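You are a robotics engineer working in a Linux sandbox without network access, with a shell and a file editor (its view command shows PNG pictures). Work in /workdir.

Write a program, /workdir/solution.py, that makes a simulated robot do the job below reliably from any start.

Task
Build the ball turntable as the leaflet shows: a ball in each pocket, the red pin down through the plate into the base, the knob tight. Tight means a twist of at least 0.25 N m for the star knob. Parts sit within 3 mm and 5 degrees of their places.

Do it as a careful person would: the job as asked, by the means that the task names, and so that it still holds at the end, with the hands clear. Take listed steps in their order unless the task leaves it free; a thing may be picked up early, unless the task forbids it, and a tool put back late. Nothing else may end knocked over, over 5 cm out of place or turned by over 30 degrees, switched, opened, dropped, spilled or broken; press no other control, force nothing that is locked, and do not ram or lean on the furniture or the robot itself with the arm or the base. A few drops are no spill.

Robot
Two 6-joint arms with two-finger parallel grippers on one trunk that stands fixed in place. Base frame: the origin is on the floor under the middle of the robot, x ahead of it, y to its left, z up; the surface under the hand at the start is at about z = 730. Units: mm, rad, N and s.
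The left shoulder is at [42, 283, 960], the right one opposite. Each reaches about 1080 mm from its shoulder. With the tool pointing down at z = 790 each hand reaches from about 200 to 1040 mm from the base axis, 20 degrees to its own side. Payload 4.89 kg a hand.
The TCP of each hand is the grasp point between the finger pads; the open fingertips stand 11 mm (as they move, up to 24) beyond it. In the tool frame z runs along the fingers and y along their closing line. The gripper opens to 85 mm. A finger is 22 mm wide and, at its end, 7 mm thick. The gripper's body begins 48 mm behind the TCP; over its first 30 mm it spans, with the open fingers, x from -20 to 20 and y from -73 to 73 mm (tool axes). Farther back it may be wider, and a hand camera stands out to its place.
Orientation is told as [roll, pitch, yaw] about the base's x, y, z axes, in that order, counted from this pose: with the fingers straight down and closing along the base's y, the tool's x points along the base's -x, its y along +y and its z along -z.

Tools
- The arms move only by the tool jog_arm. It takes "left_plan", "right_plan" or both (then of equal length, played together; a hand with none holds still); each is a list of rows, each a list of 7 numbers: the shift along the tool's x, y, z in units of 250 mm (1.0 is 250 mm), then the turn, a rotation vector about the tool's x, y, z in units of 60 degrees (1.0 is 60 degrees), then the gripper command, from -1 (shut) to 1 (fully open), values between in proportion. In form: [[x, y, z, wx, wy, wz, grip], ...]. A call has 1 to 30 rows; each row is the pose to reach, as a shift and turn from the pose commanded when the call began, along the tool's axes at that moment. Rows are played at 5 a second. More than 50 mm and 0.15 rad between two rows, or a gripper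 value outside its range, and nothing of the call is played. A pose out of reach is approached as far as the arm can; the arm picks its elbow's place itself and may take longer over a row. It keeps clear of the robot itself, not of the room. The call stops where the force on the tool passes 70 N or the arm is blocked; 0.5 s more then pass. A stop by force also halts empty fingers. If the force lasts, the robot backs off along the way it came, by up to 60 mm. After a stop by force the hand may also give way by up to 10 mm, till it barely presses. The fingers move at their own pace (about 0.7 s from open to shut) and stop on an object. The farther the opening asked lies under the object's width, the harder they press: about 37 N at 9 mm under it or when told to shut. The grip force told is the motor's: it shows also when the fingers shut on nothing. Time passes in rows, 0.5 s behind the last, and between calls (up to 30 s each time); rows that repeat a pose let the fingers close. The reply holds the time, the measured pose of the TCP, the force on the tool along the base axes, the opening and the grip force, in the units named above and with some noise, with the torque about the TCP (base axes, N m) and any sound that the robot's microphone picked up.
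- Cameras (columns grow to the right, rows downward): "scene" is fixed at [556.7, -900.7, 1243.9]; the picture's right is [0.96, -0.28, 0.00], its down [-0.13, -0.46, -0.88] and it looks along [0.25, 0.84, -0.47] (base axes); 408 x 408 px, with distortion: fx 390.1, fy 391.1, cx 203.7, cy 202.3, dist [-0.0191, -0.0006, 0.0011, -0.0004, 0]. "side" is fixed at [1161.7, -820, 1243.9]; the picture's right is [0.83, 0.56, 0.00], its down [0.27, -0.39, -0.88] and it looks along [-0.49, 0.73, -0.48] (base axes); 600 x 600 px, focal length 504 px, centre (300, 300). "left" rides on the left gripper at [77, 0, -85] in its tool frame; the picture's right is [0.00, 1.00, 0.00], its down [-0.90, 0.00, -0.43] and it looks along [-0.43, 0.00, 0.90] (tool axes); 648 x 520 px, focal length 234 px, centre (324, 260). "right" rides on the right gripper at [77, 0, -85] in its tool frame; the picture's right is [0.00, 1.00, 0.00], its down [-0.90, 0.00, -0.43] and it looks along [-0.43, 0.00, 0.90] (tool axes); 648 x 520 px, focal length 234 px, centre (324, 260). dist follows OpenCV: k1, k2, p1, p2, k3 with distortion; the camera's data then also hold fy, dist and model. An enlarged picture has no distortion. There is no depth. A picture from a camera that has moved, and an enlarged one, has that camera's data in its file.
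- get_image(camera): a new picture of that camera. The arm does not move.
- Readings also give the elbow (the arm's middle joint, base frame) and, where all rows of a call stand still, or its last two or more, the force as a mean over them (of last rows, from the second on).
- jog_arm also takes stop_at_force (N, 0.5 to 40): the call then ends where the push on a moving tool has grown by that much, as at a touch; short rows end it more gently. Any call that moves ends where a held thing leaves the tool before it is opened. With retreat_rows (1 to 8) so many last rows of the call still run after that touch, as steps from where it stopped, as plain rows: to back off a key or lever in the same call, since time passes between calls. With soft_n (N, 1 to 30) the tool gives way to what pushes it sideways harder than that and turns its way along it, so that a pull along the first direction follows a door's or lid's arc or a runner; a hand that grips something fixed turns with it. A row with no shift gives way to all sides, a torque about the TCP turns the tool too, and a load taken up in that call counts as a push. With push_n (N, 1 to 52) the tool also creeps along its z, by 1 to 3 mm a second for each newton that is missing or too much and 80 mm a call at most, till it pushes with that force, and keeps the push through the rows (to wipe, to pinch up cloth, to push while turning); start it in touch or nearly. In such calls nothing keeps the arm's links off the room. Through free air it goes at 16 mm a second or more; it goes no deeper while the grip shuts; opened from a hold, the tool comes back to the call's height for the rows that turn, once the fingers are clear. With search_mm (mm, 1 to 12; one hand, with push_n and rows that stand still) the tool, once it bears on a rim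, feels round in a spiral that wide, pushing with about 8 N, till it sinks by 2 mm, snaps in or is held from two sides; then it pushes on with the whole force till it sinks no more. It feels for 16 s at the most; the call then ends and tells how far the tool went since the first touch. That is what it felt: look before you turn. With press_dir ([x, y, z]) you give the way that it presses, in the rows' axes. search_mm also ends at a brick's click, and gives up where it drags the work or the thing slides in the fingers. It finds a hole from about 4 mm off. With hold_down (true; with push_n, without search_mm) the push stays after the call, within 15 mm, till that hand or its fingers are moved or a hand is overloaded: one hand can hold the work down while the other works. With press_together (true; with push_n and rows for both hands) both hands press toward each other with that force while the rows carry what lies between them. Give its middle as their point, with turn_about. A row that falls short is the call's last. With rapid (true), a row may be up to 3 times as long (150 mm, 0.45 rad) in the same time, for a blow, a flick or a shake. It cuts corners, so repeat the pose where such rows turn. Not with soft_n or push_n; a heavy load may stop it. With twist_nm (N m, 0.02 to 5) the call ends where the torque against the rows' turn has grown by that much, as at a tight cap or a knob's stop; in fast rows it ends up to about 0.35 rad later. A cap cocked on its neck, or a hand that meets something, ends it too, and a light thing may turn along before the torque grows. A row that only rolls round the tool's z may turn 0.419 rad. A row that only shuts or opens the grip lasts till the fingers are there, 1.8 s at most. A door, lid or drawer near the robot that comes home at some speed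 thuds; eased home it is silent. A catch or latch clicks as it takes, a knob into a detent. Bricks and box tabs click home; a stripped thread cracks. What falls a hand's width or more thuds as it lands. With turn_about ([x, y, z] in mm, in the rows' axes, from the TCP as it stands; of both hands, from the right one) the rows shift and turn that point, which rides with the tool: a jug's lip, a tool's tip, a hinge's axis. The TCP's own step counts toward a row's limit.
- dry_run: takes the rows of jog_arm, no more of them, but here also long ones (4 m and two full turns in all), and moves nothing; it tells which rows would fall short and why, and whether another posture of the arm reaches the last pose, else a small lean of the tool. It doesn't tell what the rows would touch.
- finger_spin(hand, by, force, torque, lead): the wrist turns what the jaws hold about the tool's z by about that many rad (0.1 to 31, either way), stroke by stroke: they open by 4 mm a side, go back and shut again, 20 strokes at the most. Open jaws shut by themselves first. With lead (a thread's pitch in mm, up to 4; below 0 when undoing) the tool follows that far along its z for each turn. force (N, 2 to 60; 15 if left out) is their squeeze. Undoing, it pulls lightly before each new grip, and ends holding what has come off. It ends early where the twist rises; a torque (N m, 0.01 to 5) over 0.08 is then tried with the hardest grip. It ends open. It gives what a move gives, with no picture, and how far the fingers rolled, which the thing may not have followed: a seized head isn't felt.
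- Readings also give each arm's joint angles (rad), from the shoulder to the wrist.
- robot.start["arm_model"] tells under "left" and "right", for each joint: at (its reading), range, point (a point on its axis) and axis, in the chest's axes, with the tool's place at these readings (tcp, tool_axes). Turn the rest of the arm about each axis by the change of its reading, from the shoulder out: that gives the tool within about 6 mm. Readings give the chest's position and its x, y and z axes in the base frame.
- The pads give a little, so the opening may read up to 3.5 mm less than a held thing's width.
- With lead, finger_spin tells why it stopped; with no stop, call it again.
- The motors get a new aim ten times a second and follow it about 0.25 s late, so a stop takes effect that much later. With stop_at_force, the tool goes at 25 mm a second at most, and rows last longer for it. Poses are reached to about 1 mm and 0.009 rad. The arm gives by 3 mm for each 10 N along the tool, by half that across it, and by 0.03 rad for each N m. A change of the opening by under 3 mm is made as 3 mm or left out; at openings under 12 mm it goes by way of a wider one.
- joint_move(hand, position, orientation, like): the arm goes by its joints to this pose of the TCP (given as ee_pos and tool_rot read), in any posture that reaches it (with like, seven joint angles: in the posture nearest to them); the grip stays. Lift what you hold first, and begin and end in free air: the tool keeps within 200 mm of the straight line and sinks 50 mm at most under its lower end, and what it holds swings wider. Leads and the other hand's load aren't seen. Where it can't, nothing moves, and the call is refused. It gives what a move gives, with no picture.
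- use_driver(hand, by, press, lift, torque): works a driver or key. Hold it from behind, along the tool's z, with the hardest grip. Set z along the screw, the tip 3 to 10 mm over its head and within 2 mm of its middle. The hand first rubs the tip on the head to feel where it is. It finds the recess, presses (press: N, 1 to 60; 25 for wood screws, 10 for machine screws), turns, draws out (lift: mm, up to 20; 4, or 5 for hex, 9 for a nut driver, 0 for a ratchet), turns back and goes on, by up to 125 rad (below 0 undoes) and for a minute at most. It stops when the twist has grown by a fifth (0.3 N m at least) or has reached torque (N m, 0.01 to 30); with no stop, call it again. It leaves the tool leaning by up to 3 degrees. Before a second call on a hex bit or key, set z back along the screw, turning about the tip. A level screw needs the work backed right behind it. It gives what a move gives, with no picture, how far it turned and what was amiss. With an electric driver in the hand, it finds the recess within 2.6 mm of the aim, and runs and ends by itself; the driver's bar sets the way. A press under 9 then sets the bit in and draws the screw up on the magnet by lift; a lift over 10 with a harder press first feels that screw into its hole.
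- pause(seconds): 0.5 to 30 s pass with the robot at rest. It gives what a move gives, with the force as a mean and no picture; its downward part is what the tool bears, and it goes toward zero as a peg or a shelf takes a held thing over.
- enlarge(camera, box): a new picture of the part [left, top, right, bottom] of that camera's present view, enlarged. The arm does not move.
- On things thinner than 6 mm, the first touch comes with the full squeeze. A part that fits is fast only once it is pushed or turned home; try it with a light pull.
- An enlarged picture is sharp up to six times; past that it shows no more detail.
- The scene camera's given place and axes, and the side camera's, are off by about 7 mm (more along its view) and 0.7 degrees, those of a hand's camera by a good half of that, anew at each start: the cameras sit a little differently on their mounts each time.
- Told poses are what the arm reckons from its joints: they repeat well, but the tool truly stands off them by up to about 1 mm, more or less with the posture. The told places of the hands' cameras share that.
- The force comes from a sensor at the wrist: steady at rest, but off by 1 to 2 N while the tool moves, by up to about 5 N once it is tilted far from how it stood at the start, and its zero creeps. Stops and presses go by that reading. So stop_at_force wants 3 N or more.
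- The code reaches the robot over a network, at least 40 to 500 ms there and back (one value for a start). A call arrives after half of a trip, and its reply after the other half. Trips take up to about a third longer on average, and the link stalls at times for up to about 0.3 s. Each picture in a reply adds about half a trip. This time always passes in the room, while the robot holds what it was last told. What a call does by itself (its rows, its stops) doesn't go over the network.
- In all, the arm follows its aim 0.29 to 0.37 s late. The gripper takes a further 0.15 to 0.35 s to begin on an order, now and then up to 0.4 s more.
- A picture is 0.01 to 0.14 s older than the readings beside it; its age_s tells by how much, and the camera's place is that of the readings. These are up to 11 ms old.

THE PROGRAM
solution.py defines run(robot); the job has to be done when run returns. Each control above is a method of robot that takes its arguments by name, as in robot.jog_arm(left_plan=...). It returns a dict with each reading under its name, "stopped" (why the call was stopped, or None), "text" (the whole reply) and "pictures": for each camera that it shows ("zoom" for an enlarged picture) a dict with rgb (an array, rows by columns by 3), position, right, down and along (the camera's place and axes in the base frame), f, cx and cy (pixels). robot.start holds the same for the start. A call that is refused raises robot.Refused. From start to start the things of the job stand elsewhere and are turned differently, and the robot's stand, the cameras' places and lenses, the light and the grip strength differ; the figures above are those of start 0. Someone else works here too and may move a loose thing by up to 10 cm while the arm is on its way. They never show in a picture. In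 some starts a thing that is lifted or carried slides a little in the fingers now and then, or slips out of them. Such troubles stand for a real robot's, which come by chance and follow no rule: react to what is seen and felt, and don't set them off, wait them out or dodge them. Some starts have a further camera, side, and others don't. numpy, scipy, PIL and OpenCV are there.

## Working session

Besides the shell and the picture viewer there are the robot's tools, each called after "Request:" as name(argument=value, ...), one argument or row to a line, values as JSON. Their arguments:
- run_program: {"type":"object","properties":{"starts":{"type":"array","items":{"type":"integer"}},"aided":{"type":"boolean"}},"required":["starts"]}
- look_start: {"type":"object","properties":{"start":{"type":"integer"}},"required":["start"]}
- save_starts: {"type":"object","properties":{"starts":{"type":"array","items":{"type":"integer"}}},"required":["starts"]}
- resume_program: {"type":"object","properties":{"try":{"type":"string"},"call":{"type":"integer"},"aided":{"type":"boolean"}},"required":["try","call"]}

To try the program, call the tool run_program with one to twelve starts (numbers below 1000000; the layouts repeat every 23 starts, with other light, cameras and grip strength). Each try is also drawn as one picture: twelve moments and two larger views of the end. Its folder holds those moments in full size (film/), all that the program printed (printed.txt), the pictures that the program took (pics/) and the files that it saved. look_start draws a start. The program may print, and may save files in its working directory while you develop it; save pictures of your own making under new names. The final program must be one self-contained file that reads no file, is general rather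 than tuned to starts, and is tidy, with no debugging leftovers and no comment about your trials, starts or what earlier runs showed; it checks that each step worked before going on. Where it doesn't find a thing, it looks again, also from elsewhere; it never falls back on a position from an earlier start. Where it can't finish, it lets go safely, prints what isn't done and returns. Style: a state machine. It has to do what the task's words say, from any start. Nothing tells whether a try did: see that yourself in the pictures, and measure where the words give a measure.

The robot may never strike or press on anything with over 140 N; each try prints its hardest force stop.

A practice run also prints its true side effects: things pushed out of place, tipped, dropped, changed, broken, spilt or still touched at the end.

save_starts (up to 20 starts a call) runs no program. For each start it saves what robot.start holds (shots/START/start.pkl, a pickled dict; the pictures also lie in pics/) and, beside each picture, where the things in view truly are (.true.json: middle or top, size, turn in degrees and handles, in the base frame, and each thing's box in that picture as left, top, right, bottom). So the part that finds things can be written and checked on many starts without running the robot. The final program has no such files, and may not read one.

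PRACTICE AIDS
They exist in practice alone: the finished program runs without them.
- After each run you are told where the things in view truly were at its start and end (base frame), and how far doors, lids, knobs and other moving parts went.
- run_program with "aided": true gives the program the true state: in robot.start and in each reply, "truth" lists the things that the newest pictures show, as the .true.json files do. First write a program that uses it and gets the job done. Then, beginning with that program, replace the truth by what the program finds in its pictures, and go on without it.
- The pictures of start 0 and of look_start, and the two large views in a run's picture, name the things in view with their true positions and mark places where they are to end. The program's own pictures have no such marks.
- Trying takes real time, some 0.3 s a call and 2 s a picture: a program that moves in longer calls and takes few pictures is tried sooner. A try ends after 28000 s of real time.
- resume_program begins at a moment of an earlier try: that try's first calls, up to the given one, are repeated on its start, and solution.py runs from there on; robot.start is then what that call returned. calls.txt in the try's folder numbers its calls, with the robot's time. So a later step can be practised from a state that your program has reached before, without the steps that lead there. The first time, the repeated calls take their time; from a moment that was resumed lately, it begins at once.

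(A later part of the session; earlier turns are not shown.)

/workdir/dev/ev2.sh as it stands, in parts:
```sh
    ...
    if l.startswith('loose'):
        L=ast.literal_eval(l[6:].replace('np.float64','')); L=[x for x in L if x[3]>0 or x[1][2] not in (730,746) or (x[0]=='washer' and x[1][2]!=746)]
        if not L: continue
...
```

Request:
run_program(
  starts=[38,43,35],
  aided=true,
)

```text
start 38: the program ran to its end; ended at 1018 s after 502 calls; force stops 0; side effects: none; picture: runs/032_start38/film.png
truly, at the start (base frame, mm): ball cage middle [690.0, 171.0, 739.0], turned -2.0 degrees; steel ball middle [761.0, -49.0, 740.0], turned -8.0 degrees; steel ball middle [938.0, -225.0, 740.0], turned 111.0 degrees; steel ball middle [731.0, -266.0, 740.0], turned 59.0 degrees; steel ball middle [748.0, -9.0, 740.0], turned -32.0 degrees; steel ball middle [906.0, -312.0, 740.0], turned 79.0 degrees; steel ball middle [686.0, -166.0, 740.0], turned 119.0 degrees; steel ball middle [763.0, -310.0, 740.0], turned 164.0 degrees; steel ball middle [817.0, 113.0, 740.0], turned 28.0 degrees; turntable plate middle [941.0, 231.0, 742.0], turned 73.0 degrees; thrust washer middle [1002.0, -185.0, 748.0], turned 24.0 degrees; index pin middle [969.0, -112.0, 759.0], turned 158.0 degrees; star knob middle [843.0, -293.0, 743.0], turned 84.0 degrees; ball holder middle [820.0, -167.0, 735.0], turned -90.0 degrees; turntable base middle [900.0, 8.0, 768.0], turned -90.0 degrees
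truly, at the end (base frame, mm): ball cage middle [899.0, 8.0, 759.0], turned -82.0 degrees; steel ball middle [875.0, -25.0, 759.0], turned -122.0 degrees; steel ball middle [859.0, 2.0, 759.0], turned 80.0 degrees; steel ball middle [923.0, 40.0, 759.0], turned -6.0 degrees; steel ball middle [933.0, -17.0, 759.0], turned -28.0 degrees; steel ball middle [894.0, 48.0, 759.0], turned 65.0 degrees; steel ball middle [940.0, 14.0, 759.0], turned 7.0 degrees; steel ball middle [867.0, 32.0, 759.0], turned 101.0 degrees; steel ball middle [906.0, -33.0, 759.0], turned -65.0 degrees; turntable plate middle [900.0, 7.0, 781.0], turned -90.0 degrees; thrust washer middle [900.0, 7.0, 795.0], turned 95.0 degrees; index pin middle [835.0, 8.0, 769.0], turned -169.0 degrees; star knob middle [900.0, 8.0, 810.0], turned -40.0 degrees

start 43: the program ran to its end; ended at 629 s after 317 calls; force stops 0; side effects: none; picture: runs/032_start43/film.png
truly, at the start (base frame, mm): ball cage middle [527.0, 156.0, 739.0], turned 53.0 degrees; steel ball middle [888.0, 76.0, 740.0], turned -141.0 degrees; steel ball middle [991.0, -125.0, 740.0], turned 152.0 degrees; steel ball middle [683.0, 7.0, 740.0], turned 27.0 degrees; steel ball middle [1020.0, -54.0, 740.0], turned 120.0 degrees; steel ball middle [722.0, -36.0, 740.0], turned -93.0 degrees; steel ball middle [868.0, -146.0, 740.0], turned -132.0 degrees; steel ball middle [617.0, 26.0, 740.0], turned 68.0 degrees; steel ball middle [967.0, -12.0, 740.0], turned 175.0 degrees; turntable plate middle [666.0, 312.0, 742.0], turned -19.0 degrees; thrust washer middle [979.0, 88.0, 748.0], turned 55.0 degrees; index pin middle [634.0, 70.0, 759.0], turned -165.0 degrees; star knob middle [748.0,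 -137.0, 743.0], turned 41.0 degrees; turntable base middle [773.0, 147.0, 768.0], turned -45.0 degrees
truly, at the end (base frame, mm): ball cage middle [772.0, 146.0, 759.0], turned 49.0 degrees; steel ball middle [813.0, 148.0, 759.0], turned 154.0 degrees; steel ball middle [745.0, 115.0, 759.0], turned 166.0 degrees; steel ball middle [804.0, 119.0, 759.0], turned 7.0 degrees; steel ball middle [741.0, 173.0, 759.0], turned 102.0 degrees; steel ball middle [774.0, 106.0, 759.0], turned -39.0 degrees; steel ball middle [731.0, 144.0, 759.0], turned -56.0 degrees; steel ball middle [800.0, 177.0, 759.0], turned 48.0 degrees; steel ball middle [769.0, 187.0, 759.0], turned 129.0 degrees; turntable plate middle [772.0, 146.0, 781.0], turned -44.0 degrees; thrust washer middle [772.0, 147.0, 795.0], turned 43.0 degrees; index pin middle [727.0, 100.0, 769.0], turned -161.0 degrees; star knob middle [772.0, 146.0, 810.0], turned -50.0 degrees

start 35: the program ran to its end; ended at 671 s after 322 calls; force stops 0; side effects: none; picture: runs/032_start35/film.png
truly, at the start (base frame, mm): ball cage middle [708.0, 228.0, 739.0], turned -83.0 degrees; steel ball middle [683.0, -39.0, 740.0], turned 87.0 degrees; steel ball middle [692.0, -85.0, 740.0], turned -128.0 degrees; steel ball middle [738.0, -51.0, 740.0], turned 79.0 degrees; steel ball middle [733.0, 117.0, 740.0], turned -20.0 degrees; steel ball middle [803.0, -270.0, 740.0], turned -5.0 degrees; steel ball middle [894.0, -304.0, 740.0], turned 3.0 degrees; steel ball middle [642.0, -226.0, 740.0], turned 88.0 degrees; steel ball middle [742.0, -95.0, 740.0], turned -156.0 degrees; turntable plate middle [895.0, 198.0, 742.0], turned -65.0 degrees; thrust washer middle [924.0, -142.0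, 748.0], turned 14.0 degrees; index pin middle [980.0, -15.0, 759.0], turned -146.0 degrees; star knob middle [650.0, 15.0, 743.0], turned -9.0 degrees; ball holder middle [770.0, -167.0, 735.0], turned -90.0 degrees; pin block middle [931.0, -171.0, 745.0], turned -76.0 degrees; turntable base middle [850.0, 8.0, 768.0], turned -90.0 degrees
truly, at the end (base frame, mm): ball cage middle [850.0, 7.0, 759.0], turned -101.0 degrees; steel ball middle [884.0, 30.0, 759.0], turned 174.0 degrees; steel ball middle [857.0, 47.0, 759.0], turned -138.0 degrees; steel ball middle [873.0, -27.0, 759.0], turned 112.0 degrees; steel ball middle [890.0, -1.0, 759.0], turned -28.0 degrees; steel ball middle [816.0, -16.0, 759.0], turned 2.0 degrees; steel ball middle [810.0, 14.0, 759.0], turned 60.0 degrees; steel ball middle [827.0, 41.0, 759.0], turned 77.0 degrees; steel ball middle [842.0, -33.0, 759.0], turned 166.0 degrees; turntable plate middle [850.0, 7.0, 781.0], turned -91.0 degrees; thrust washer middle [850.0, 8.0, 795.0], turned -37.0 degrees; index pin middle [785.0, 7.0, 769.0], turned -142.0 degrees; star knob middle [850.0, 8.0, 810.0], turned -60.0 degrees
```

```bash
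cd /workdir; cp -r src src_032; for r in 38 43 35; do echo == $r; grep -E "PRINT|loose" runs/032_start$r/log.txt | cut -c1-700 | sed 's/np.float64//g'; done; grep -A14 "STATE start_knob" runs/032_start38/log.txt | cut -c1-200 | tail -9; grep -E "twist_nm" runs/032_start38/log.txt | sed -E "s/'press_dir': [^]]*\]//" | cut -c1-330
```

```text
== 38
# loose [('cage', [690, 169, 730], 0.67, (0.0)), ('plate', [941, 230, 730], 0.65, (0.0)), ('pin', [969, -113, 730], 0.78, (0.0)), ('washer', [1002, -185, 746], 0.53, (0.0)), ('knob', [844, -294, 730], 0.61, (0.0)), ('ball', [686, -166, 730], 0.74, (0.0)), ('ball', [906, -312, 730], 0.72, (0.0)), ('ball', [763, -310, 730], 0.71, (0.0)), ('ball', [817, 112, 730], 0.68, (0.0)), ('ball', [761, -49, 730], 0.65, (0.0)), ('ball', [731, -266, 730], 0.63, (0.0)), ('ball', [748, -9, 730], 0.62, (0.0)), ('ball', [937, -224, 730], 0.59, (0.0))]
# loose [('knob', [753, 8, 730], 0.64, (0.0))]
# PRINT The turntable is built.
== 43
# loose [('cage', [527, 155, 730], 0.79, (0.0)), ('plate', [666, 311, 730], 0.8, (0.0)), ('pin', [634, 69, 730], 0.79, (0.0)), ('washer', [980, 87, 746], 0.53, (0.0)), ('knob', [748, -137, 730], 0.5, (0.0)), ('ball', [967, -12, 730], 0.73, (0.0)), ('ball', [991, -126, 730], 0.72, (0.0)), ('ball', [1020, -54, 730], 0.67, (0.0)), ('ball', [868, -147, 730], 0.64, (0.0)), ('ball', [617, 25, 730], 0.63, (0.0)), ('ball', [722, -36, 730], 0.59, (0.0)), ('ball', [888, 75, 730], 0.57, (0.0)), ('ball', [683, 6, 730], 0.54, (0.0))]
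# PRINT The turntable is built.
== 35
# loose [('cage', [709, 227, 730], 0.72, (0.0)), ('plate', [896, 197, 730], 0.58, (0.0)), ('pin', [980, -14, 730], 0.67, (0.0)), ('washer', [924, -142, 746], 0.48, (0.0)), ('knob', [650, 15, 730], 0.65, (0.0)), ('ball', [734, 116, 730], 0.76, (0.0)), ('ball', [894, -304, 730], 0.73, (0.0)), ('ball', [742, -94, 730], 0.7, (0.0)), ('ball', [738, -51, 730], 0.66, (0.0)), ('ball', [803, -269, 730], 0.65, (0.0)), ('ball', [693, -84, 730], 0.65, (0.0)), ('ball', [643, -226, 730], 0.63, (0.0)), ('ball', [683, -38, 730], 0.56, (0.0))]
# PRINT The turntable is built.
340 621.0  {'left': 3, 'stop_at_force': 8.0} [896.5, 5.9, 837.8] [0.0, -0.352, 0.609] F [-0.5, 0.6, -0.1] M [-0.2, 0.01, -0.08] w 43.2 37.7 stopped in row 3 (left hand): the force on the tool changed 
341 622.5  {'left': 3} [896.5, 5.9, 837.8] [0.0, -0.352, 0.609] F [0.0, 1.1, -0.1] M [-0.21, 0.03, -0.06] w 43.2 37.8 
342 624.0  {'left': 9, 'stop_at_force': 4.0} [896.5, 5.9, 837.8] [0.0, -0.352, 0.609] F [0.3, 1.8, 0.1] M [-0.25, -0.01, -0.1] w 43.2 38.0 stopped in row 4 (left hand): the force on the tool changed b
343 627.8  {'left': 15, 'push_n': 4.0, 'press_dir': [0.34477586583326303, 1.3877787807814457e-17, 0.9386850389448655]} [899.3, 12.1, 836.9] [0.002, -0.353, -1.485] F [3.3, -0.9, 3.1] M [-0.02, -0.04, 
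# SLID knob [ 1.9  1.2 18.2] -> [ 3.8 -0.2 18.2] [900.0, 8.0, 818.0] tilt 0
344 629.3  {'left': 3} [899.3, 12.1, 836.9] [0.002, -0.353, -1.487] F [3.9, -0.4, 0.3] M [-0.06, 0.11, 0.04] w 43.2 38.0 
345 630.7  {'left': 3} [899.3, 12.1, 836.9] [0.002, -0.353, -1.487] F [3.8, -0.9, 0.4] M [0.0, 0.1, 0.05] w 43.2 37.4 
346 633.2  {'left': 4} [899.4, 12.1, 837.0] [0.002, -0.353, -1.487] F [-0.4, 0.3, -0.2] M [-0.08, -0.08, 0.03] w 53.3 0.1 
347 634.6  {'left': 3} [899.4, 12.2, 847.3] [0.002, -0.353, -1.487] F [-0.3, -0.2, -0.4] M [-0.01, -0.08, 0.04] w 53.3 0.0 
353 651.5  {'left': 20, 'push_n': 10.0, , 'twist_nm': 0.4} [898.7, 12.7, 828.8] [0.003, -0.352, -1.356] F [-0.7, -1.9, 8.9] M [-0.04, -0.01, 0.11] w 44.3 37.4 
361 672.3  {'left': 20, 'push_n': 10.0, , 'twist_nm': 0.4} [898.9, 12.6, 828.9] [0.002, -0.351, -1.363] F [-2.3, -0.7, 8.6] M [0.05, -0.28, 0.13] w 44.3 37.5 
369 693.4  {'left': 20, 'push_n': 10.0, , 'twist_nm': 0.4} [898.9, 12.1, 828.9] [0.005, -0.351, -1.361] F [0.0, -1.4, 8.7] M [-0.2, -0.01, 0.14] w 44.3 37.6 
377 714.5  {'left': 20, 'push_n': 10.0, , 'twist_nm': 0.4} [898.8, 12.5, 828.7] [0.002, -0.354, -1.363] F [-0.4, 0.3, 9.5] M [0.09, 0.05, 0.1] w 44.3 37.2 
385 735.9  {'left': 20, 'push_n': 10.0, , 'twist_nm': 0.4} [898.8, 12.1, 828.7] [0.002, -0.352, -1.36] F [-0.9, -1.1, 9.8] M [-0.18, 0.09, 0.1] w 44.3 36.8 
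393 756.9  {'left': 20, 'push_n': 10.0, , 'twist_nm': 0.4} [898.7, 12.9, 829.0] [0.005, -0.354, -1.361] F [-0.3, 0.6, 10.2] M [-0.31, 0.15, 0.1] w 44.3 36.8 
401 777.9  {'left': 20, 'push_n': 10.0, , 'twist_nm': 0.4} [898.7, 12.6, 828.3] [0.003, -0.354, -1.363] F [-1.0, 0.2, 10.1] M [-0.19, 0.04, 0.14] w 43.9 37.6 
409 798.7  {'left': 20, 'push_n': 10.0, , 'twist_nm': 0.4} [898.5, 13.0, 828.4] [0.005, -0.353, -1.358] F [-1.2, 0.8, 10.4] M [-0.03, -0.02, 0.13] w 43.9 37.5 
417 819.6  {'left': 20, 'push_n': 10.0, , 'twist_nm': 0.4} [899.1, 12.3, 828.5] [0.004, -0.351, -1.36] F [-3.4, 1.5, 10.4] M [0.0, -0.26, 0.12] w 43.9 37.1 
425 840.5  {'left': 20, 'push_n': 10.0, , 'twist_nm': 0.4} [898.7, 13.2, 829.5] [0.002, -0.356, -1.354] F [-0.9, -0.2, 10.8] M [0.05, -0.01, 0.13] w 43.9 37.4 
433 861.3  {'left': 20, 'push_n': 10.0, , 'twist_nm': 0.4} [898.8, 12.8, 828.1] [0.004, -0.354, -1.361] F [-2.3, 0.9, 10.3] M [-0.22, 0.04, 0.11] w 43.9 36.7 
441 882.8  {'left': 20, 'push_n': 10.0, , 'twist_nm': 0.4} [898.9, 12.9, 828.8] [0.002, -0.354, -1.363] F [-1.2, 1.3, 10.2] M [-0.01, 0.07, 0.1] w 43.9 36.3 
449 903.6  {'left': 20, 'push_n': 10.0, , 'twist_nm': 0.4} [899.0, 12.5, 828.8] [0.004, -0.353, -1.363] F [-0.8, -1.2, 9.1] M [-0.19, 0.04, 0.12] w 43.9 37.5 
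457 924.6  {'left': 20, 'push_n': 10.0, , 'twist_nm': 0.4} [898.7, 13.4, 829.0] [0.002, -0.351, -1.356] F [-1.3, 1.2, 9.8] M [-0.26, 0.02, 0.13] w 43.9 36.4 
465 945.6  {'left': 20, 'push_n': 10.0, , 'twist_nm': 0.4} [899.0, 12.7, 828.9] [0.002, -0.349, -1.361] F [-3.9, 1.5, 9.7] M [0.16, -0.25, 0.15] w 43.6 37.1 
473 964.7  {'left': 20, 'push_n': 10.0, , 'twist_nm': 0.4} [894.9, 9.6, 828.6] [-0.005, -0.356, -0.232] F [-0.2, 0.8, 1.0] M [-0.38, -0.01, -0.25] w 43.6 36.4 stopped in row 10 (left hand): the torque grew by the amount asked; the commanded pose is now the measured one
480 978.9  {'left': 20, 'push_n': 10.0, , 'twist_nm': 0.4} [896.1, 5.7, 829.1] [0.002, -0.354, 0.576] F [-1.7, 2.3, 2.5] M [-0.34, -0.02, -0.11] w 43.6 37.2 stopped in row 3 (left hand): the torque grew by the amount asked; the commanded pose is now the measured one
```

```bash
cd /workdir && ls src dev && wc -l src/* && cat build.sh
```

```text
dev:
cal0.pkl
cal0.py
cal1.py
collect.py
core.py
data.py
dims.py
edit.py
ev.sh
ev2.sh
exlib.py
hook.py
hook7.py
hook8.py
inj.py
lg.sh
mk7.py
mont.py
rec.py
resume.py
s7.pkl
snap_.py
t1.py
t2.py
t3.py
t_b.py
t_ball.py
t_d.py
t_e.py
t_f.py
t_far.py
t_g.py
t_h.py
t_i.py
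t_j.py
t_k.py
t_k2.py
t_k3.py
t_l.py
t_m.py
t_n.py
t_n1.py
t_n2.py
t_n3.py
t_o.py
t_p.py
t_p2.py
t_p3.py
t_q.py
t_r.py
t_reach.py
t_s.py
t_speed.py
t_st.py
t_w.py
t_w2.py
t_w3.py
t_w4.py
t_w5.py
t_x.py
t_y.py
t_y1.py
t_y2.py
t_z.py
t_z2.py
t_z3.py
t_z4.py
t_z5.py
t_z6.py
t_z7.py
x.py
x_tq.py

src:
10_geometry.py
20_hand.py
30_parts.py
40_vision.py
50_table.py
60_plan.py
65_bench.py
70_job.py
  118 src/10_geometry.py
  228 src/20_hand.py
  221 src/30_parts.py
  298 src/40_vision.py
  207 src/50_table.py
  222 src/60_plan.py
  163 src/65_bench.py
  625 src/70_job.py
 2082 total
#!/bin/bash
cd /workdir; cat src/*.py > dev/core.py; cp dev/core.py solution.py
if [ -n "$1" ]; then cat dev/rec.py "$@" >> solution.py; fi
python3 -m py_compile solution.py
```

```bash
cd /workdir && cat src/70_job.py
```

```text
# ---------------------------------------------------------------------------- the job

# Where each camera stands for the survey: ahead, to its own side, height, and the tool's lean.
SURVEY = [(480, 60, 1110, 10), (480, 300, 1110, 10), (645, 300, 1110, 10), (645, 60, 1110, 10),
          (800, 60, 1030, 16), (800, 300, 1030, 16)]
# Views of the base for the calibration: distance, then the wrist's roll, lean and aside in degrees.
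CALIBRATION = [(195, -90, 0, 0), (280, -20, 0, 35), (210, 0, 35, 0), (240, 20, 0, -35),
               (195, 90, 0, 0)]
# Views of a place where a part may have fallen: the wrist's roll and lean in degrees.
CLOSE_UPS = [(-70, 0), (0, 25), (70, 0)]
IN_HAND = np.array([3.0, 0.3, 3.0, 0.004, 0.06, 0.1])
THREAD_PITCH = 1.5
# In N m. The twist peaks higher than what stays in the knob, and 0.25 must stay.
SPIN_TORQUE, STROKE_TORQUE = 0.6, 0.4
SETBACKS_A_STEP = 9


@dataclass
class Load:
    """A part in the fingers."""
    hand: Hand
    part: Part
    held: Pose          # in the tool's frame
    errand: callable = None     # the state that deals with it
    tries: int = 0

    @property
    def thing(self):
        return Thing(self.part, self.hand.pose @ self.held)

    @property
    def gripped(self):
        return self.part.width - 5 < self.hand.width < self.part.width + 4.5

    def check(self):
        if not self.gripped:
            raise Setback(f"the fingers don't hold the {self.part.name}")

    def carry_height(self, pose):
        """The height at which the tool, turned as in this pose, takes the part over the spindle."""
        overhang = pose.pos[2] - Thing(self.part, pose @ self.held).bottom
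        return max(CRUISE, TABLE + SPINDLE_TOP + 10 + overhang)

    def lift(self):
        self.hand.rise(self.carry_height(self.hand.aim))

    def see(self):
        """Brings up to date how the part sits in the fingers, for it may have slid."""
        self.check()
        hand, part = self.hand, self.part
        view = hand.look_at(self.thing.pose.outer(np.outer([0, part.height], UP)), part.radius + 14)
        pad = self.held.outer(part.grip_height * UP)

        def seen(x, z, tilt):
            slide = Pose(pad + [x, 0, z], turn([0, tilt * DEG, 0])) @ Pose(-pad)
            guess = hand.pose @ slide @ self.held
            return fit(part.outlines, [view], guess, IN_HAND, 4.0, hand.pose.rot, part.grip_height)

        def merit(result):
            return result[1] - 0.006 * length(Thing(part, result[0]).middle - self.thing.middle)

        pose, support = seen(0, 0, 0)
        if support < 0.65:
            slides = product((0, -6, 6), (0, -6, 6), (0, -8, 8, -16, 16, -24, 24))
            pose, support = max((seen(*slide) for slide in slides), key=merit)
        if support > 0.45:
            self.held = hand.pose.inverse() @ pose

    def standing_at(self, foot):
        """The tool's pose, turned as little as may be, in which the part stands at `foot`."""
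        rot = turn(swing((self.hand.aim @ self.held).axis, UP)) @ self.hand.aim.rot
        return Pose(foot - rot @ self.held.pos, rot)

    def look_past(self, target, margin):
        view = self.hand.look_at(target, margin)
        view.hide(self.thing)
        return view


class Job:
    """The state machine. Each state is a method that returns the next state."""

    def __init__(self, robot):
        self.robot = robot
        self.hands = [Hand(robot, "left"), Hand(robot, "right")]
        self.bench = Bench()
        self.load = None
        self.busy = self.hands[0]   # the hand that was used last
        self.overview = []          # the views of the last survey
        self.surveys = 0
        self.hunches = []           # where a part was moved to since the last search
        self.setbacks = 0           # since the last step that worked
        self.done = set()           # the states without a part that have had their turn

    def run(self):
        state = self.survey
        while state and self.setbacks < SETBACKS_A_STEP:
            try:
                state = state()
            except (Setback, self.robot.Refused) as trouble:
                print(f"{state.__name__}: {trouble}")
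                self.setbacks += 1
                state = self.recover
        if state:
            self.give_up()

    def plan(self):
        """The leaflet's steps in their order: parts to fit, and states."""
        return [CAGE, BALL, self.count_balls, PLATE, self.line_up_holes, PIN, WASHER, KNOB,
                self.tighten, self.straighten_pin]

    def to_do(self):
        return [step for step in self.plan()
                if (self.bench.missing(step) if isinstance(step, Part) else step not in self.done)]

    def part_due(self):
        """The part that is to be fitted now, if that is the next step."""
        return next((step for step in self.to_do()[:1] if isinstance(step, Part)), None)

    def next_step(self):
        if self.part_due():
            return self.take
        return next(iter(self.to_do()), self.finish)

    def worked(self, state=None):
        self.setbacks = 0
        self.done.add(state)
        return self.next_step

    def fitter(self, part):
        return {CAGE: self.fit_disc, BALL: self.fit_ball, PLATE: self.fit_disc, PIN: self.fit_pin,
                WASHER: self.fit_washer, KNOB: self.start_knob}[part]

    def use(self, hand):
        """Gets the other arm out of the way."""
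        for other in self.hands:
            if other is not hand:
                other.park()
        self.busy = hand
        return hand

    def main_hand(self):
        """The hand that works on the spindle with its fingers straight down."""
        pose = Pose(self.bench.on_spindle(100.0), POINTING_DOWN)
        return max(self.hands, key=lambda hand: hand.spare_reach(pose))

    def nearer_hand(self, place):
        return max(self.hands, key=lambda hand: hand.margin_at(place))

    # -- looking round

    def survey(self):
        bench, views = self.bench, []
        shift = 45.0 * heading(2.4 * self.surveys) * (self.surveys > 0)
        self.surveys += 1
        for hand in self.hands:
            self.use(hand).set_opening(FULL_OPENING)
            for ahead, aside, height, lean in SURVEY:
                rot = tool_rotation(0.0, lean * DEG)
                camera = shift + [ahead, hand.side * aside - 50.0, height]
                hand.travel(hand.within_reach(Pose(camera - rot @ CAMERA, rot)))
                views.append(hand.look([104, 0, 544, 353]))
        landmark, foot = (PLATE, PLATE_SEAT) if PLATE in bench.fitted else (BASE, 0.0)
        scores = rim_scores(landmark, views, foot)
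        place = MAP[np.unravel_index(scores.argmax(), scores.shape)]
        if bench.base is None:
            if scores.max() < 0.1:
                raise Setback("no base in sight")
            bench.base = Thing(BASE, self.calibrate_cameras(upright(place)))
            for view in views:
                view.correct(view.hand.mount_error, view.hand.frame_error)
        else:
            bench.see_turntable(views, place)
        if CAGE in bench.fitted and PLATE not in bench.fitted:
            bench.see_pockets(self.pocket_views(self.main_hand()))
        bench.see_table(views)
        self.overview = views
        return self.search

    def search(self):
        """If the part that is due doesn't wait on the table, looks where it may have fallen."""
        bench, part = self.bench, self.part_due()
        if part and bench.lacks(part):
            places = suspects(part, self.overview, bench.things(), bench.remoteness())
            in_reach = [place for place in self.hunches + places
                        if self.nearer_hand(place).margin_at(place) > 0]
            for place in in_reach[:9]:
                thing = self.look_for(part, place)
                if thing.support > 0.42 and all(apart(thing.middle, other.middle) > part.radius
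                                                for other in bench.waiting(part)):
                    bench.loose.append(thing)
                if not bench.lacks(part):
                    break
        self.hunches = []
        bench.see_clutter(self.overview)
        return self.next_step

    def look_for(self, part, place):
        """The best match for a fallen part in close views of a place."""
        hand = self.use(self.nearer_hand(place))
        views = [hand.inspect(place, part.radius + 25, 200.0, *np.radians(angles))
                 for angles in CLOSE_UPS]
        floor = floor_map(self.bench.things())
        found = [locate_fallen(part, views, place, floor)]
        if found[0].support > 0.3:
            found.append(locate_fallen(part, views, found[0].cue_point, floor))
        return max(found, key=lambda thing: thing.support).settled()

    def pocket_views(self, hand):
        """Two slanting views of the cage; between them they show every pocket."""
        self.use(hand)
        return [hand.inspect(self.bench.rims(), 5.0, 210.0, roll, 18 * DEG) for roll in (-0.8, 0.8)]

    def turntable_views(self, hand):
        """One view from the side and one from above, with the base's place brought up to date."""
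        hand.opening = FULL_OPENING
        views = [hand.inspect(self.bench.rims(), 8.0, 220.0, lean=lean) for lean in (33 * DEG, 0.0)]
        self.bench.see_turntable(views)
        self.bench.see_side_mark(views[:1])
        return views

    def calibrate_cameras(self, base):
        """Finds how the hand cameras sit, and brings both arms to one frame, that of the base."""
        common = None
        for hand in reversed(self.hands):
            self.use(hand)
            views = [hand.inspect(base.outer(BASE_TOP * UP), 90.0, distance, *np.radians(angles))
                     for distance, *angles in CALIBRATION]
            result = calibrate(hand, views, base)
            if result is None:
                raise Setback("the views of the base don't agree")
            mount_error, seen = result
            common = at_height(seen.pos, TABLE) if common is None else common
            hand.set_errors(mount_error, hand.frame_error + seen.pos - common)
        return upright(common)

    # -- taking and putting down

    def take(self):
        """Takes the part that is due; one that can't go straight to its seat is moved first."""
        bench, part = self.bench, self.part_due()
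        things = sorted(bench.waiting(part), key=lambda thing: (
            bench.in_doubt(thing), not thing.fallen, -thing.pose.pos[1]))
        if not things:
            raise Setback(f"no {part.name} in sight")
        if things[0].fallen and bench.in_doubt(things[0]) and self.setbacks % 2:
            return self.nudge
        routes = [(self.fitter(part), *self.way_to_seat(part)),
                  (self.set_down, self.hands, bench.free_spot(part), lambda held: True)]
        for discount, (errand, hands, goal, suits), thing in product((0, 8, 20), routes, things):
            plan = plan_grip(hands, thing, bench.obstacles(thing, discount), goal, suits)
            if plan:
                self.pick_up(thing, *plan, errand)
                return errand
        return self.nudge

    def way_to_seat(self, part):
        """The hands that may fit a part, where it goes, and a test of how it may be held."""
        bench = self.bench
        if part is KNOB:
            axis = UP @ self.knob_stroke()[0].rot
            return [self.main_hand()], bench.seat(KNOB), lambda held: held.axis @ axis > 0.9999
        seat = bench.pocket(bench.next_pocket()) if part is BALL else bench.seat(part)
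        return self.hands, seat, can_stand

    def knob_stroke(self):
        return plan_stroke(self.main_hand(), KNOB, self.bench.seat(KNOB), -2 * np.pi)

    def nudge(self):
        """Pushes a part that lies too close to something for the fingers out into the open."""
        bench, part = self.bench, self.part_due()
        for thing in bench.waiting(part):
            on_table = thing.support > 0.55 and thing.bottom < TABLE + 2
            plan = on_table and plan_nudge(self.hands, thing, bench.obstacles(but=thing))
            if plan:
                hand, start, end = plan
                self.use(hand).opening = 0.0
                hand.travel(start.shifted(-100 * start.axis))
                if hand.move(start, step=5.0, stop_at_force=4.0):
                    raise Setback(f"the fingers met something beside the {part.name}")
                hand.move(end, step=3.0, stop_at_force=6.0)
                push = end.pos - start.pos
                hand.move(hand.aim.shifted(-100 * end.axis - 0.1 * push), step=20.0)
                return self.look_again(thing.cue_point + 0.85 * push)
        bench.doubted += bench.waiting(part)
        raise Setback(f"no way to take the {part.name}")

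    def look_again(self, place):
        """After moving a part to about this place."""
        self.hunches = [place]
        self.setbacks += 1
        return self.survey

    def pick_up(self, thing, hand, pose, errand):
        """Looks closely, grips the thing and lifts it."""
        bench, part = self.bench, thing.part
        self.use(hand).opening = open_for(part)
        bench.doubted.append(thing)
        above = max(12.0, part.height - part.grip_floor + 8)
        for height, radius in ((CRUISE, 12.0), (pose.pos[2] + above, 4.0)):
            hand.travel(pose.raised_to(height), min(CRUISE, height))
            view = hand.look_at(thing.middle, part.radius + 2 * radius)
            seen = locate(part, [view], thing.pose, radius)
            if seen.support < 0.35:
                raise Setback(f"the {part.name} is not where it was")
            if not thing.fallen:
                moved = seen.pose if part.period else Pose(seen.pose.pos, thing.pose.rot)
                pose, thing.pose = moved @ thing.pose.inverse() @ pose, moved
        if hand.move(pose.raised_to(height), pose, step=5.0, stop_at_force=5.0):
            pose = hand.pose.shifted(0.5 * UP)
            depth = fingertip(part.width) - pose.inner(thing.grip_point)[2]
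            if depth < part.grip_depths[0]:
                raise Setback(f"the fingers met something over the {part.name}")
            hand.move(pose)
        hand.set_opening(0.0)
        load = Load(hand, part, hand.pose.inverse() @ thing.pose, errand)
        load.held.pos[1] -= load.held.outer(part.grip_height * UP)[1]
        load.check()
        self.load = load
        bench.doubted.remove(thing)
        bench.loose.remove(thing)
        bench.emptied.append(thing)
        hand.move(pose.shifted(8 * UP), step=8.0)

    def hover(self, foot, preference=lambda pose: 0.0, stand_off=0.0):
        """Carries the load to above `foot`, turned so that it can be let go there."""
        load = self.load
        load.check()
        release = plan_release(load.hand, load.part, load.held, foot, self.bench.obstacles(),
                               preference)
        if release is None or not can_stand(load.held):
            raise Setback(f"no way to put the {load.part.name} down")
        self.carry(release, stand_off)

    def carry(self, release, stand_off=0.0):
        """Carries the load to above the pose in which to let it go.

        A load that will hide the turntable first stands off to the side, for a look at it.
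        """
        bench, load, hand = self.bench, self.load, self.load.hand
        height = max(load.carry_height(pose) for pose in (hand.aim, release))
        above = release.raised_to(height)
        if stand_off:
            side = stand_off * unit(at_height(above.rot[:, 1], 0.0))
            aside = max(above.shifted(side), above.shifted(-side), key=lambda pose: (
                min(hand.spare_reach(pose), 10) - 0.01 * apart(pose.pos, hand.aim.pos)))
            hand.travel(aside, height, 30.0)
            bench.see_turntable([load.look_past(bench.on_spindle(BASE_TOP), 85.0)])
        hand.travel(hand.within_reach(above), height, 30.0)

    def lower(self, entry, bottom):
        """Lowers the load in through `entry` until its foot is at `bottom`."""
        load, hand = self.load, self.load.hand
        first, last = load.standing_at(entry), load.standing_at(bottom)
        hand.move(first.shifted(4 * UP), step=8.0, stop_at_force=8.0)
        load.check()
        hand.move(last.shifted(-1.0 * UP), step=3.0, stop_at_force=8.0)
        load.check()
        if hand.pose.pos[2] > last.pos[2] + 2.5:
            hand.press([hand.aim] * 3, 8.0, search_mm=3.0)
            load.check()
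        short = hand.pose.pos[2] - last.pos[2]
        if short > 2.5:
            raise Setback(f"the {load.part.name} stops {short:.0f} mm short of its place")

    def let_go(self, part):
        hand, self.load = self.busy, None
        hand.set_opening(let_go_of(part))
        hand.rise(max(CRUISE, hand.aim.pos[2] + 55))

    def set_down(self):
        """Puts the load on a bare place where it can be taken anew; upright, if that can be."""
        bench, load, hand = self.bench, self.load, self.load.hand
        if load.part is not BALL:
            load.see()
        spot = bench.free_spot(load.part)
        as_held = hand.pose.shifted(spot - at_height(load.thing.middle, load.thing.bottom))
        pose = plan_release(hand, load.part, load.held, spot, bench.obstacles()) or as_held
        self.carry(pose)
        if not hand.move(pose.shifted(18 * UP), step=20.0, stop_at_force=8.0):
            hand.move(pose.shifted(-6 * UP), step=2.5, stop_at_force=5.0)
        place = load.thing.cue_point
        self.let_go(load.part)
        return self.look_again(place)

    def seated(self, part):
        """Looks from two sides whether the part is on its seat; after a setback, from others."""
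        middle = self.bench.seat(part) + part.height / 2 * UP
        offset, lean = 0.7 * np.sin(2.0 * self.setbacks), 20 * DEG * (self.setbacks % 2)
        views = [self.busy.inspect(middle, part.radius + 15, 200.0, offset + roll, lean)
                 for roll in (-0.5, 0.5)]
        return self.bench.see_seated(part, views)

    def leave_seated(self):
        """Lets go of the load on its seat, and checks that it stays there."""
        part = self.load.part
        self.let_go(part)
        if not self.seated(part):
            raise Setback(f"the {part.name} is not on its seat")
        return self.worked()

    # -- the steps of the leaflet

    def fit_disc(self):
        """The cage or the plate goes over the spindle."""
        bench, part = self.bench, self.load.part
        self.hover(bench.seat(part), stand_off=part.radius + 62)
        self.load.see()
        self.lower(bench.on_spindle(SPINDLE_TOP), bench.seat(part))
        return self.leave_seated()

    def fit_ball(self):
        bench, load, hand = self.bench, self.load, self.load.hand
        number = bench.next_pocket()
        planned = bench.pocket(number)
        pose = plan_release(hand, BALL, load.held, planned, bench.obstacles())
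        if pose is None:
            return self.set_down
        hand.travel(hand.within_reach(pose.raised_to(CRUISE)), step=30.0)
        load.check()
        bench.see_cage([load.look_past(bench.seat(BALL), 70.0)])
        pose = pose.shifted(bench.pocket(number) - planned)
        hand.move(pose.shifted(45 * UP), step=20.0)
        hand.move(pose, step=5.0, stop_at_force=4.0)
        load.check()
        if hand.pose.pos[2] > pose.pos[2] + 9:
            raise Setback("the ball stops short of its pocket")
        self.let_go(BALL)
        if number not in bench.see_pockets([hand.look_at(bench.seat(BALL), 70.0)]):
            bench.see_pockets(self.pocket_views(hand))
        if number not in bench.filled:
            raise Setback("the ball is not in its pocket")
        return self.worked()

    def count_balls(self):
        """A last look at the pockets and at the base's hole, before the plate covers them."""
        bench, views = self.bench, self.pocket_views(self.main_hand())
        bench.see_turntable(views)
        bench.see_hole(views, bench.base)
        if len(bench.see_pockets(views) & bench.filled) < len(POCKETS):
            raise Setback("not every pocket shows a ball")
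        return self.worked(self.count_balls)

    def line_up_holes(self):
        """Turns the plate by its hub until its hole is over that of the base."""
        bench, hand = self.bench, self.use(self.main_hand())
        plate = bench.fitted[PLATE]
        for _ in range(6):
            bench.see_hole(self.turntable_views(hand), plate)
            angle = wrap(bench.base.pose.yaw - plate.pose.yaw)
            if abs(angle) < 1.0 * DEG:
                return self.worked(self.line_up_holes)
            start, sweep = plan_stroke(hand, PLATE, plate.pose.pos, angle)
            self.grip_in_place(PLATE, start)
            stroke = arc(start, plate.pose.pos, sweep, 0.08)
            hand.play(stroke + stroke[-1:] * 3)
            self.let_go(PLATE)
        raise Setback("the holes don't line up")

    def grip_in_place(self, part, pose):
        """Takes hold of a part of the turntable, with the hand that was used last."""
        hand = self.busy
        hand.opening = open_for(part) + 16
        hand.travel(pose.raised_to(CRUISE + 10), CRUISE + 10)
        if hand.move(pose, step=5.0, stop_at_force=5.0):
            raise Setback(f"the fingers met something over the {part.name}")
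        hand.set_opening(0.0)
        Load(hand, part, pose).check()

    def fit_pin(self):
        """The pin enters the plate's hole, takes the plate along to the base's, and goes down."""
        bench, load, plate = self.bench, self.load, self.bench.fitted[PLATE]
        self.hover(bench.seat(PIN))
        load.see()
        views = [load.look_past(bench.rims(), 8.0)]
        bench.see_turntable(views)
        bench.see_side_mark(views)
        bench.see_hole(views, plate)
        if abs(wrap(plate.pose.yaw - bench.base.pose.yaw)) > 10 * DEG:
            self.done.discard(self.line_up_holes)
            return self.set_down
        hole = plate.pose.outer(INDEX_HOLE + PLATE_DISC * UP)
        self.lower(hole, hole - 12 * UP)
        self.lower(bench.seat(PIN) + 10 * UP, bench.seat(PIN))
        return self.leave_seated()

    def fit_washer(self):
        """The fingers reach below the washer, so it slides the last few mm down the spindle."""
        bench, load = self.bench, self.load
        self.hover(bench.seat(WASHER))
        load.see()
        bench.see_turntable([load.look_past(bench.seat(PLATE), 85.0)])
        overhang = -lowest(load.standing_at(np.zeros(3)), WASHER.width)
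        bottom = bench.seat(WASHER) + max(0.0, overhang + 1.5) * UP
        self.lower(bench.on_spindle(SPINDLE_TOP), bottom)
        return self.leave_seated()

    def start_knob(self):
        """Sets the knob on the thread and turns it on until it holds against a pull."""
        bench, load, hand = self.bench, self.load, self.load.hand
        start, sweep = self.knob_stroke()
        self.hover(bench.on_spindle(SPINDLE_TOP),
                   preference=lambda pose: 30 * length(turn_vector(pose.rot @ start.rot.T)) ** 2)
        load.see()
        bench.see_turntable([load.look_past(bench.seat(PLATE), 85.0)])
        top = bench.on_spindle(SPINDLE_TOP)
        pose = load.standing_at(top)
        if not all(hand.reaches(row, 2.0) for row in [pose] + arc(pose, top, sweep)):
            return self.set_down
        hand.move(pose.shifted(3 * UP), step=8.0, stop_at_force=8.0)
        weight = hand.weigh()
        hand.move(pose.shifted(-9 * UP), step=1.5, stop_at_force=4.0)
        load.check()
        hand.press(arc(hand.aim, top, sweep), 4.0)
        down = hand.pose
        hand.play([down.shifted(3 * UP)] * 3)
        if hand.pose.pos[2] > down.pos[2] + 1.5 and hand.weigh() < weight + 2.5:
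            raise Setback("the knob doesn't take the thread")
        bench.fitted[KNOB] = load.thing
        hand.play([down] * 3)
        self.let_go(KNOB)
        return self.worked()

    def tighten(self):
        self.use(self.main_hand())
        start, sweep = self.knob_stroke()
        if start.axis[2] < -0.9999:
            self.spin_knob(Pose(start.pos, tool_rotation(self.busy.outward(start.pos))))
        else:
            self.ratchet_knob(start, sweep)
        if not self.seated(KNOB):
            raise Setback("the knob is not down on the washer")
        return self.worked(self.tighten)

    def spin_knob(self, grip):
        """With the fingers straight down, the wrist alone turns the knob."""
        hand = self.busy
        self.grip_in_place(KNOB, grip)
        for _ in range(5):
            reply = self.robot.finger_spin(hand=hand.name, by=31.0, force=15.0,
                                           torque=SPIN_TORQUE, lead=THREAD_PITCH)
            hand.follow(reply, lost_track=True)
            hand.opening = hand.width
            if reply["stopped"]:
                break
        hand.rise(CRUISE + 10)
        if "torque asked" not in (reply["stopped"] or ""):
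            raise Setback(f"the knob doesn't come tight: {reply['stopped']}")

    def ratchet_knob(self, start, sweep):
        """With the fingers leaned, the arm turns the knob until two strokes in a row stall.

        The push keeps the base from turning along.
        """
        stroke, stalls = arc(start, self.bench.seat(KNOB), sweep, 0.11), 0
        for _ in range(int(50 / abs(sweep))):
            self.grip_in_place(KNOB, start)
            stopped = self.busy.press(stroke, 10.0, twist_nm=STROKE_TORQUE)
            self.let_go(KNOB)
            stalls = stalls + 1 if stopped else 0
            if stalls == 2:
                return
        raise Setback("the knob doesn't come tight")

    def straighten_pin(self):
        """The knob may have dragged the plate along and tilted the pin; the fingers right it."""
        bench, hand = self.bench, self.use(self.main_hand())
        for _ in range(4):
            views = self.turntable_views(hand)
            place = Thing(PIN, Pose(bench.seat(PIN), bench.base.pose.rot))
            pin = locate(PIN, views, place.pose, 8.0, ANY_WAY)
            if pin.support > 0.35 and length(pin.grip_point - place.grip_point) < 1.7:
                return self.worked(self.straighten_pin)
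            outward = hand.outward(place.pose.pos)
            yaw = outward + wrap(place.pose.yaw - outward, np.pi)
            self.grip_in_place(PIN, plan_stroke(hand, PIN, place.pose.pos, 0.0, yaw)[0])
            self.let_go(PIN)
        raise Setback("the pin doesn't stay upright")

    # -- ends and setbacks

    def recover(self):
        """Goes on with what a hand still holds; else gets the hands clear and looks afresh."""
        reply = self.robot.pause(seconds=1.0)
        for hand in self.hands:
            hand.follow(reply, lost_track=False)
        load, part = self.load, self.part_due()
        if load and load.gripped:
            load.tries += 1
            load.lift()
            return load.errand if load.tries < 3 else self.set_down
        self.clear_hands()
        if self.bench.base and part not in (None, BALL) and self.seated(part):
            return self.worked()
        return self.survey

    def clear_hands(self):
        self.load = None
        for hand in self.hands:
            if hand.opening < hand.width - 2:
                hand.set_opening(min(hand.width + 8, FULL_OPENING))
            hand.rise(CRUISE + 10)

    def finish(self):
        for hand in self.hands:
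            hand.park()
        print("The turntable is built.")

    def give_up(self):
        names = [f"fit the {step.name}" if isinstance(step, Part) else step.__name__
                 for step in self.to_do()]
        print("Not done: " + ", ".join(names).replace("_", " "))
        try:
            if self.load and self.load.gripped:
                self.load.lift()
                self.set_down()
            self.clear_hands()
            for hand in self.hands:
                hand.park()
        except (Setback, self.robot.Refused) as trouble:
            print(f"The hands stay where they are: {trouble}")


def run(robot):
    Job(robot).run()
```

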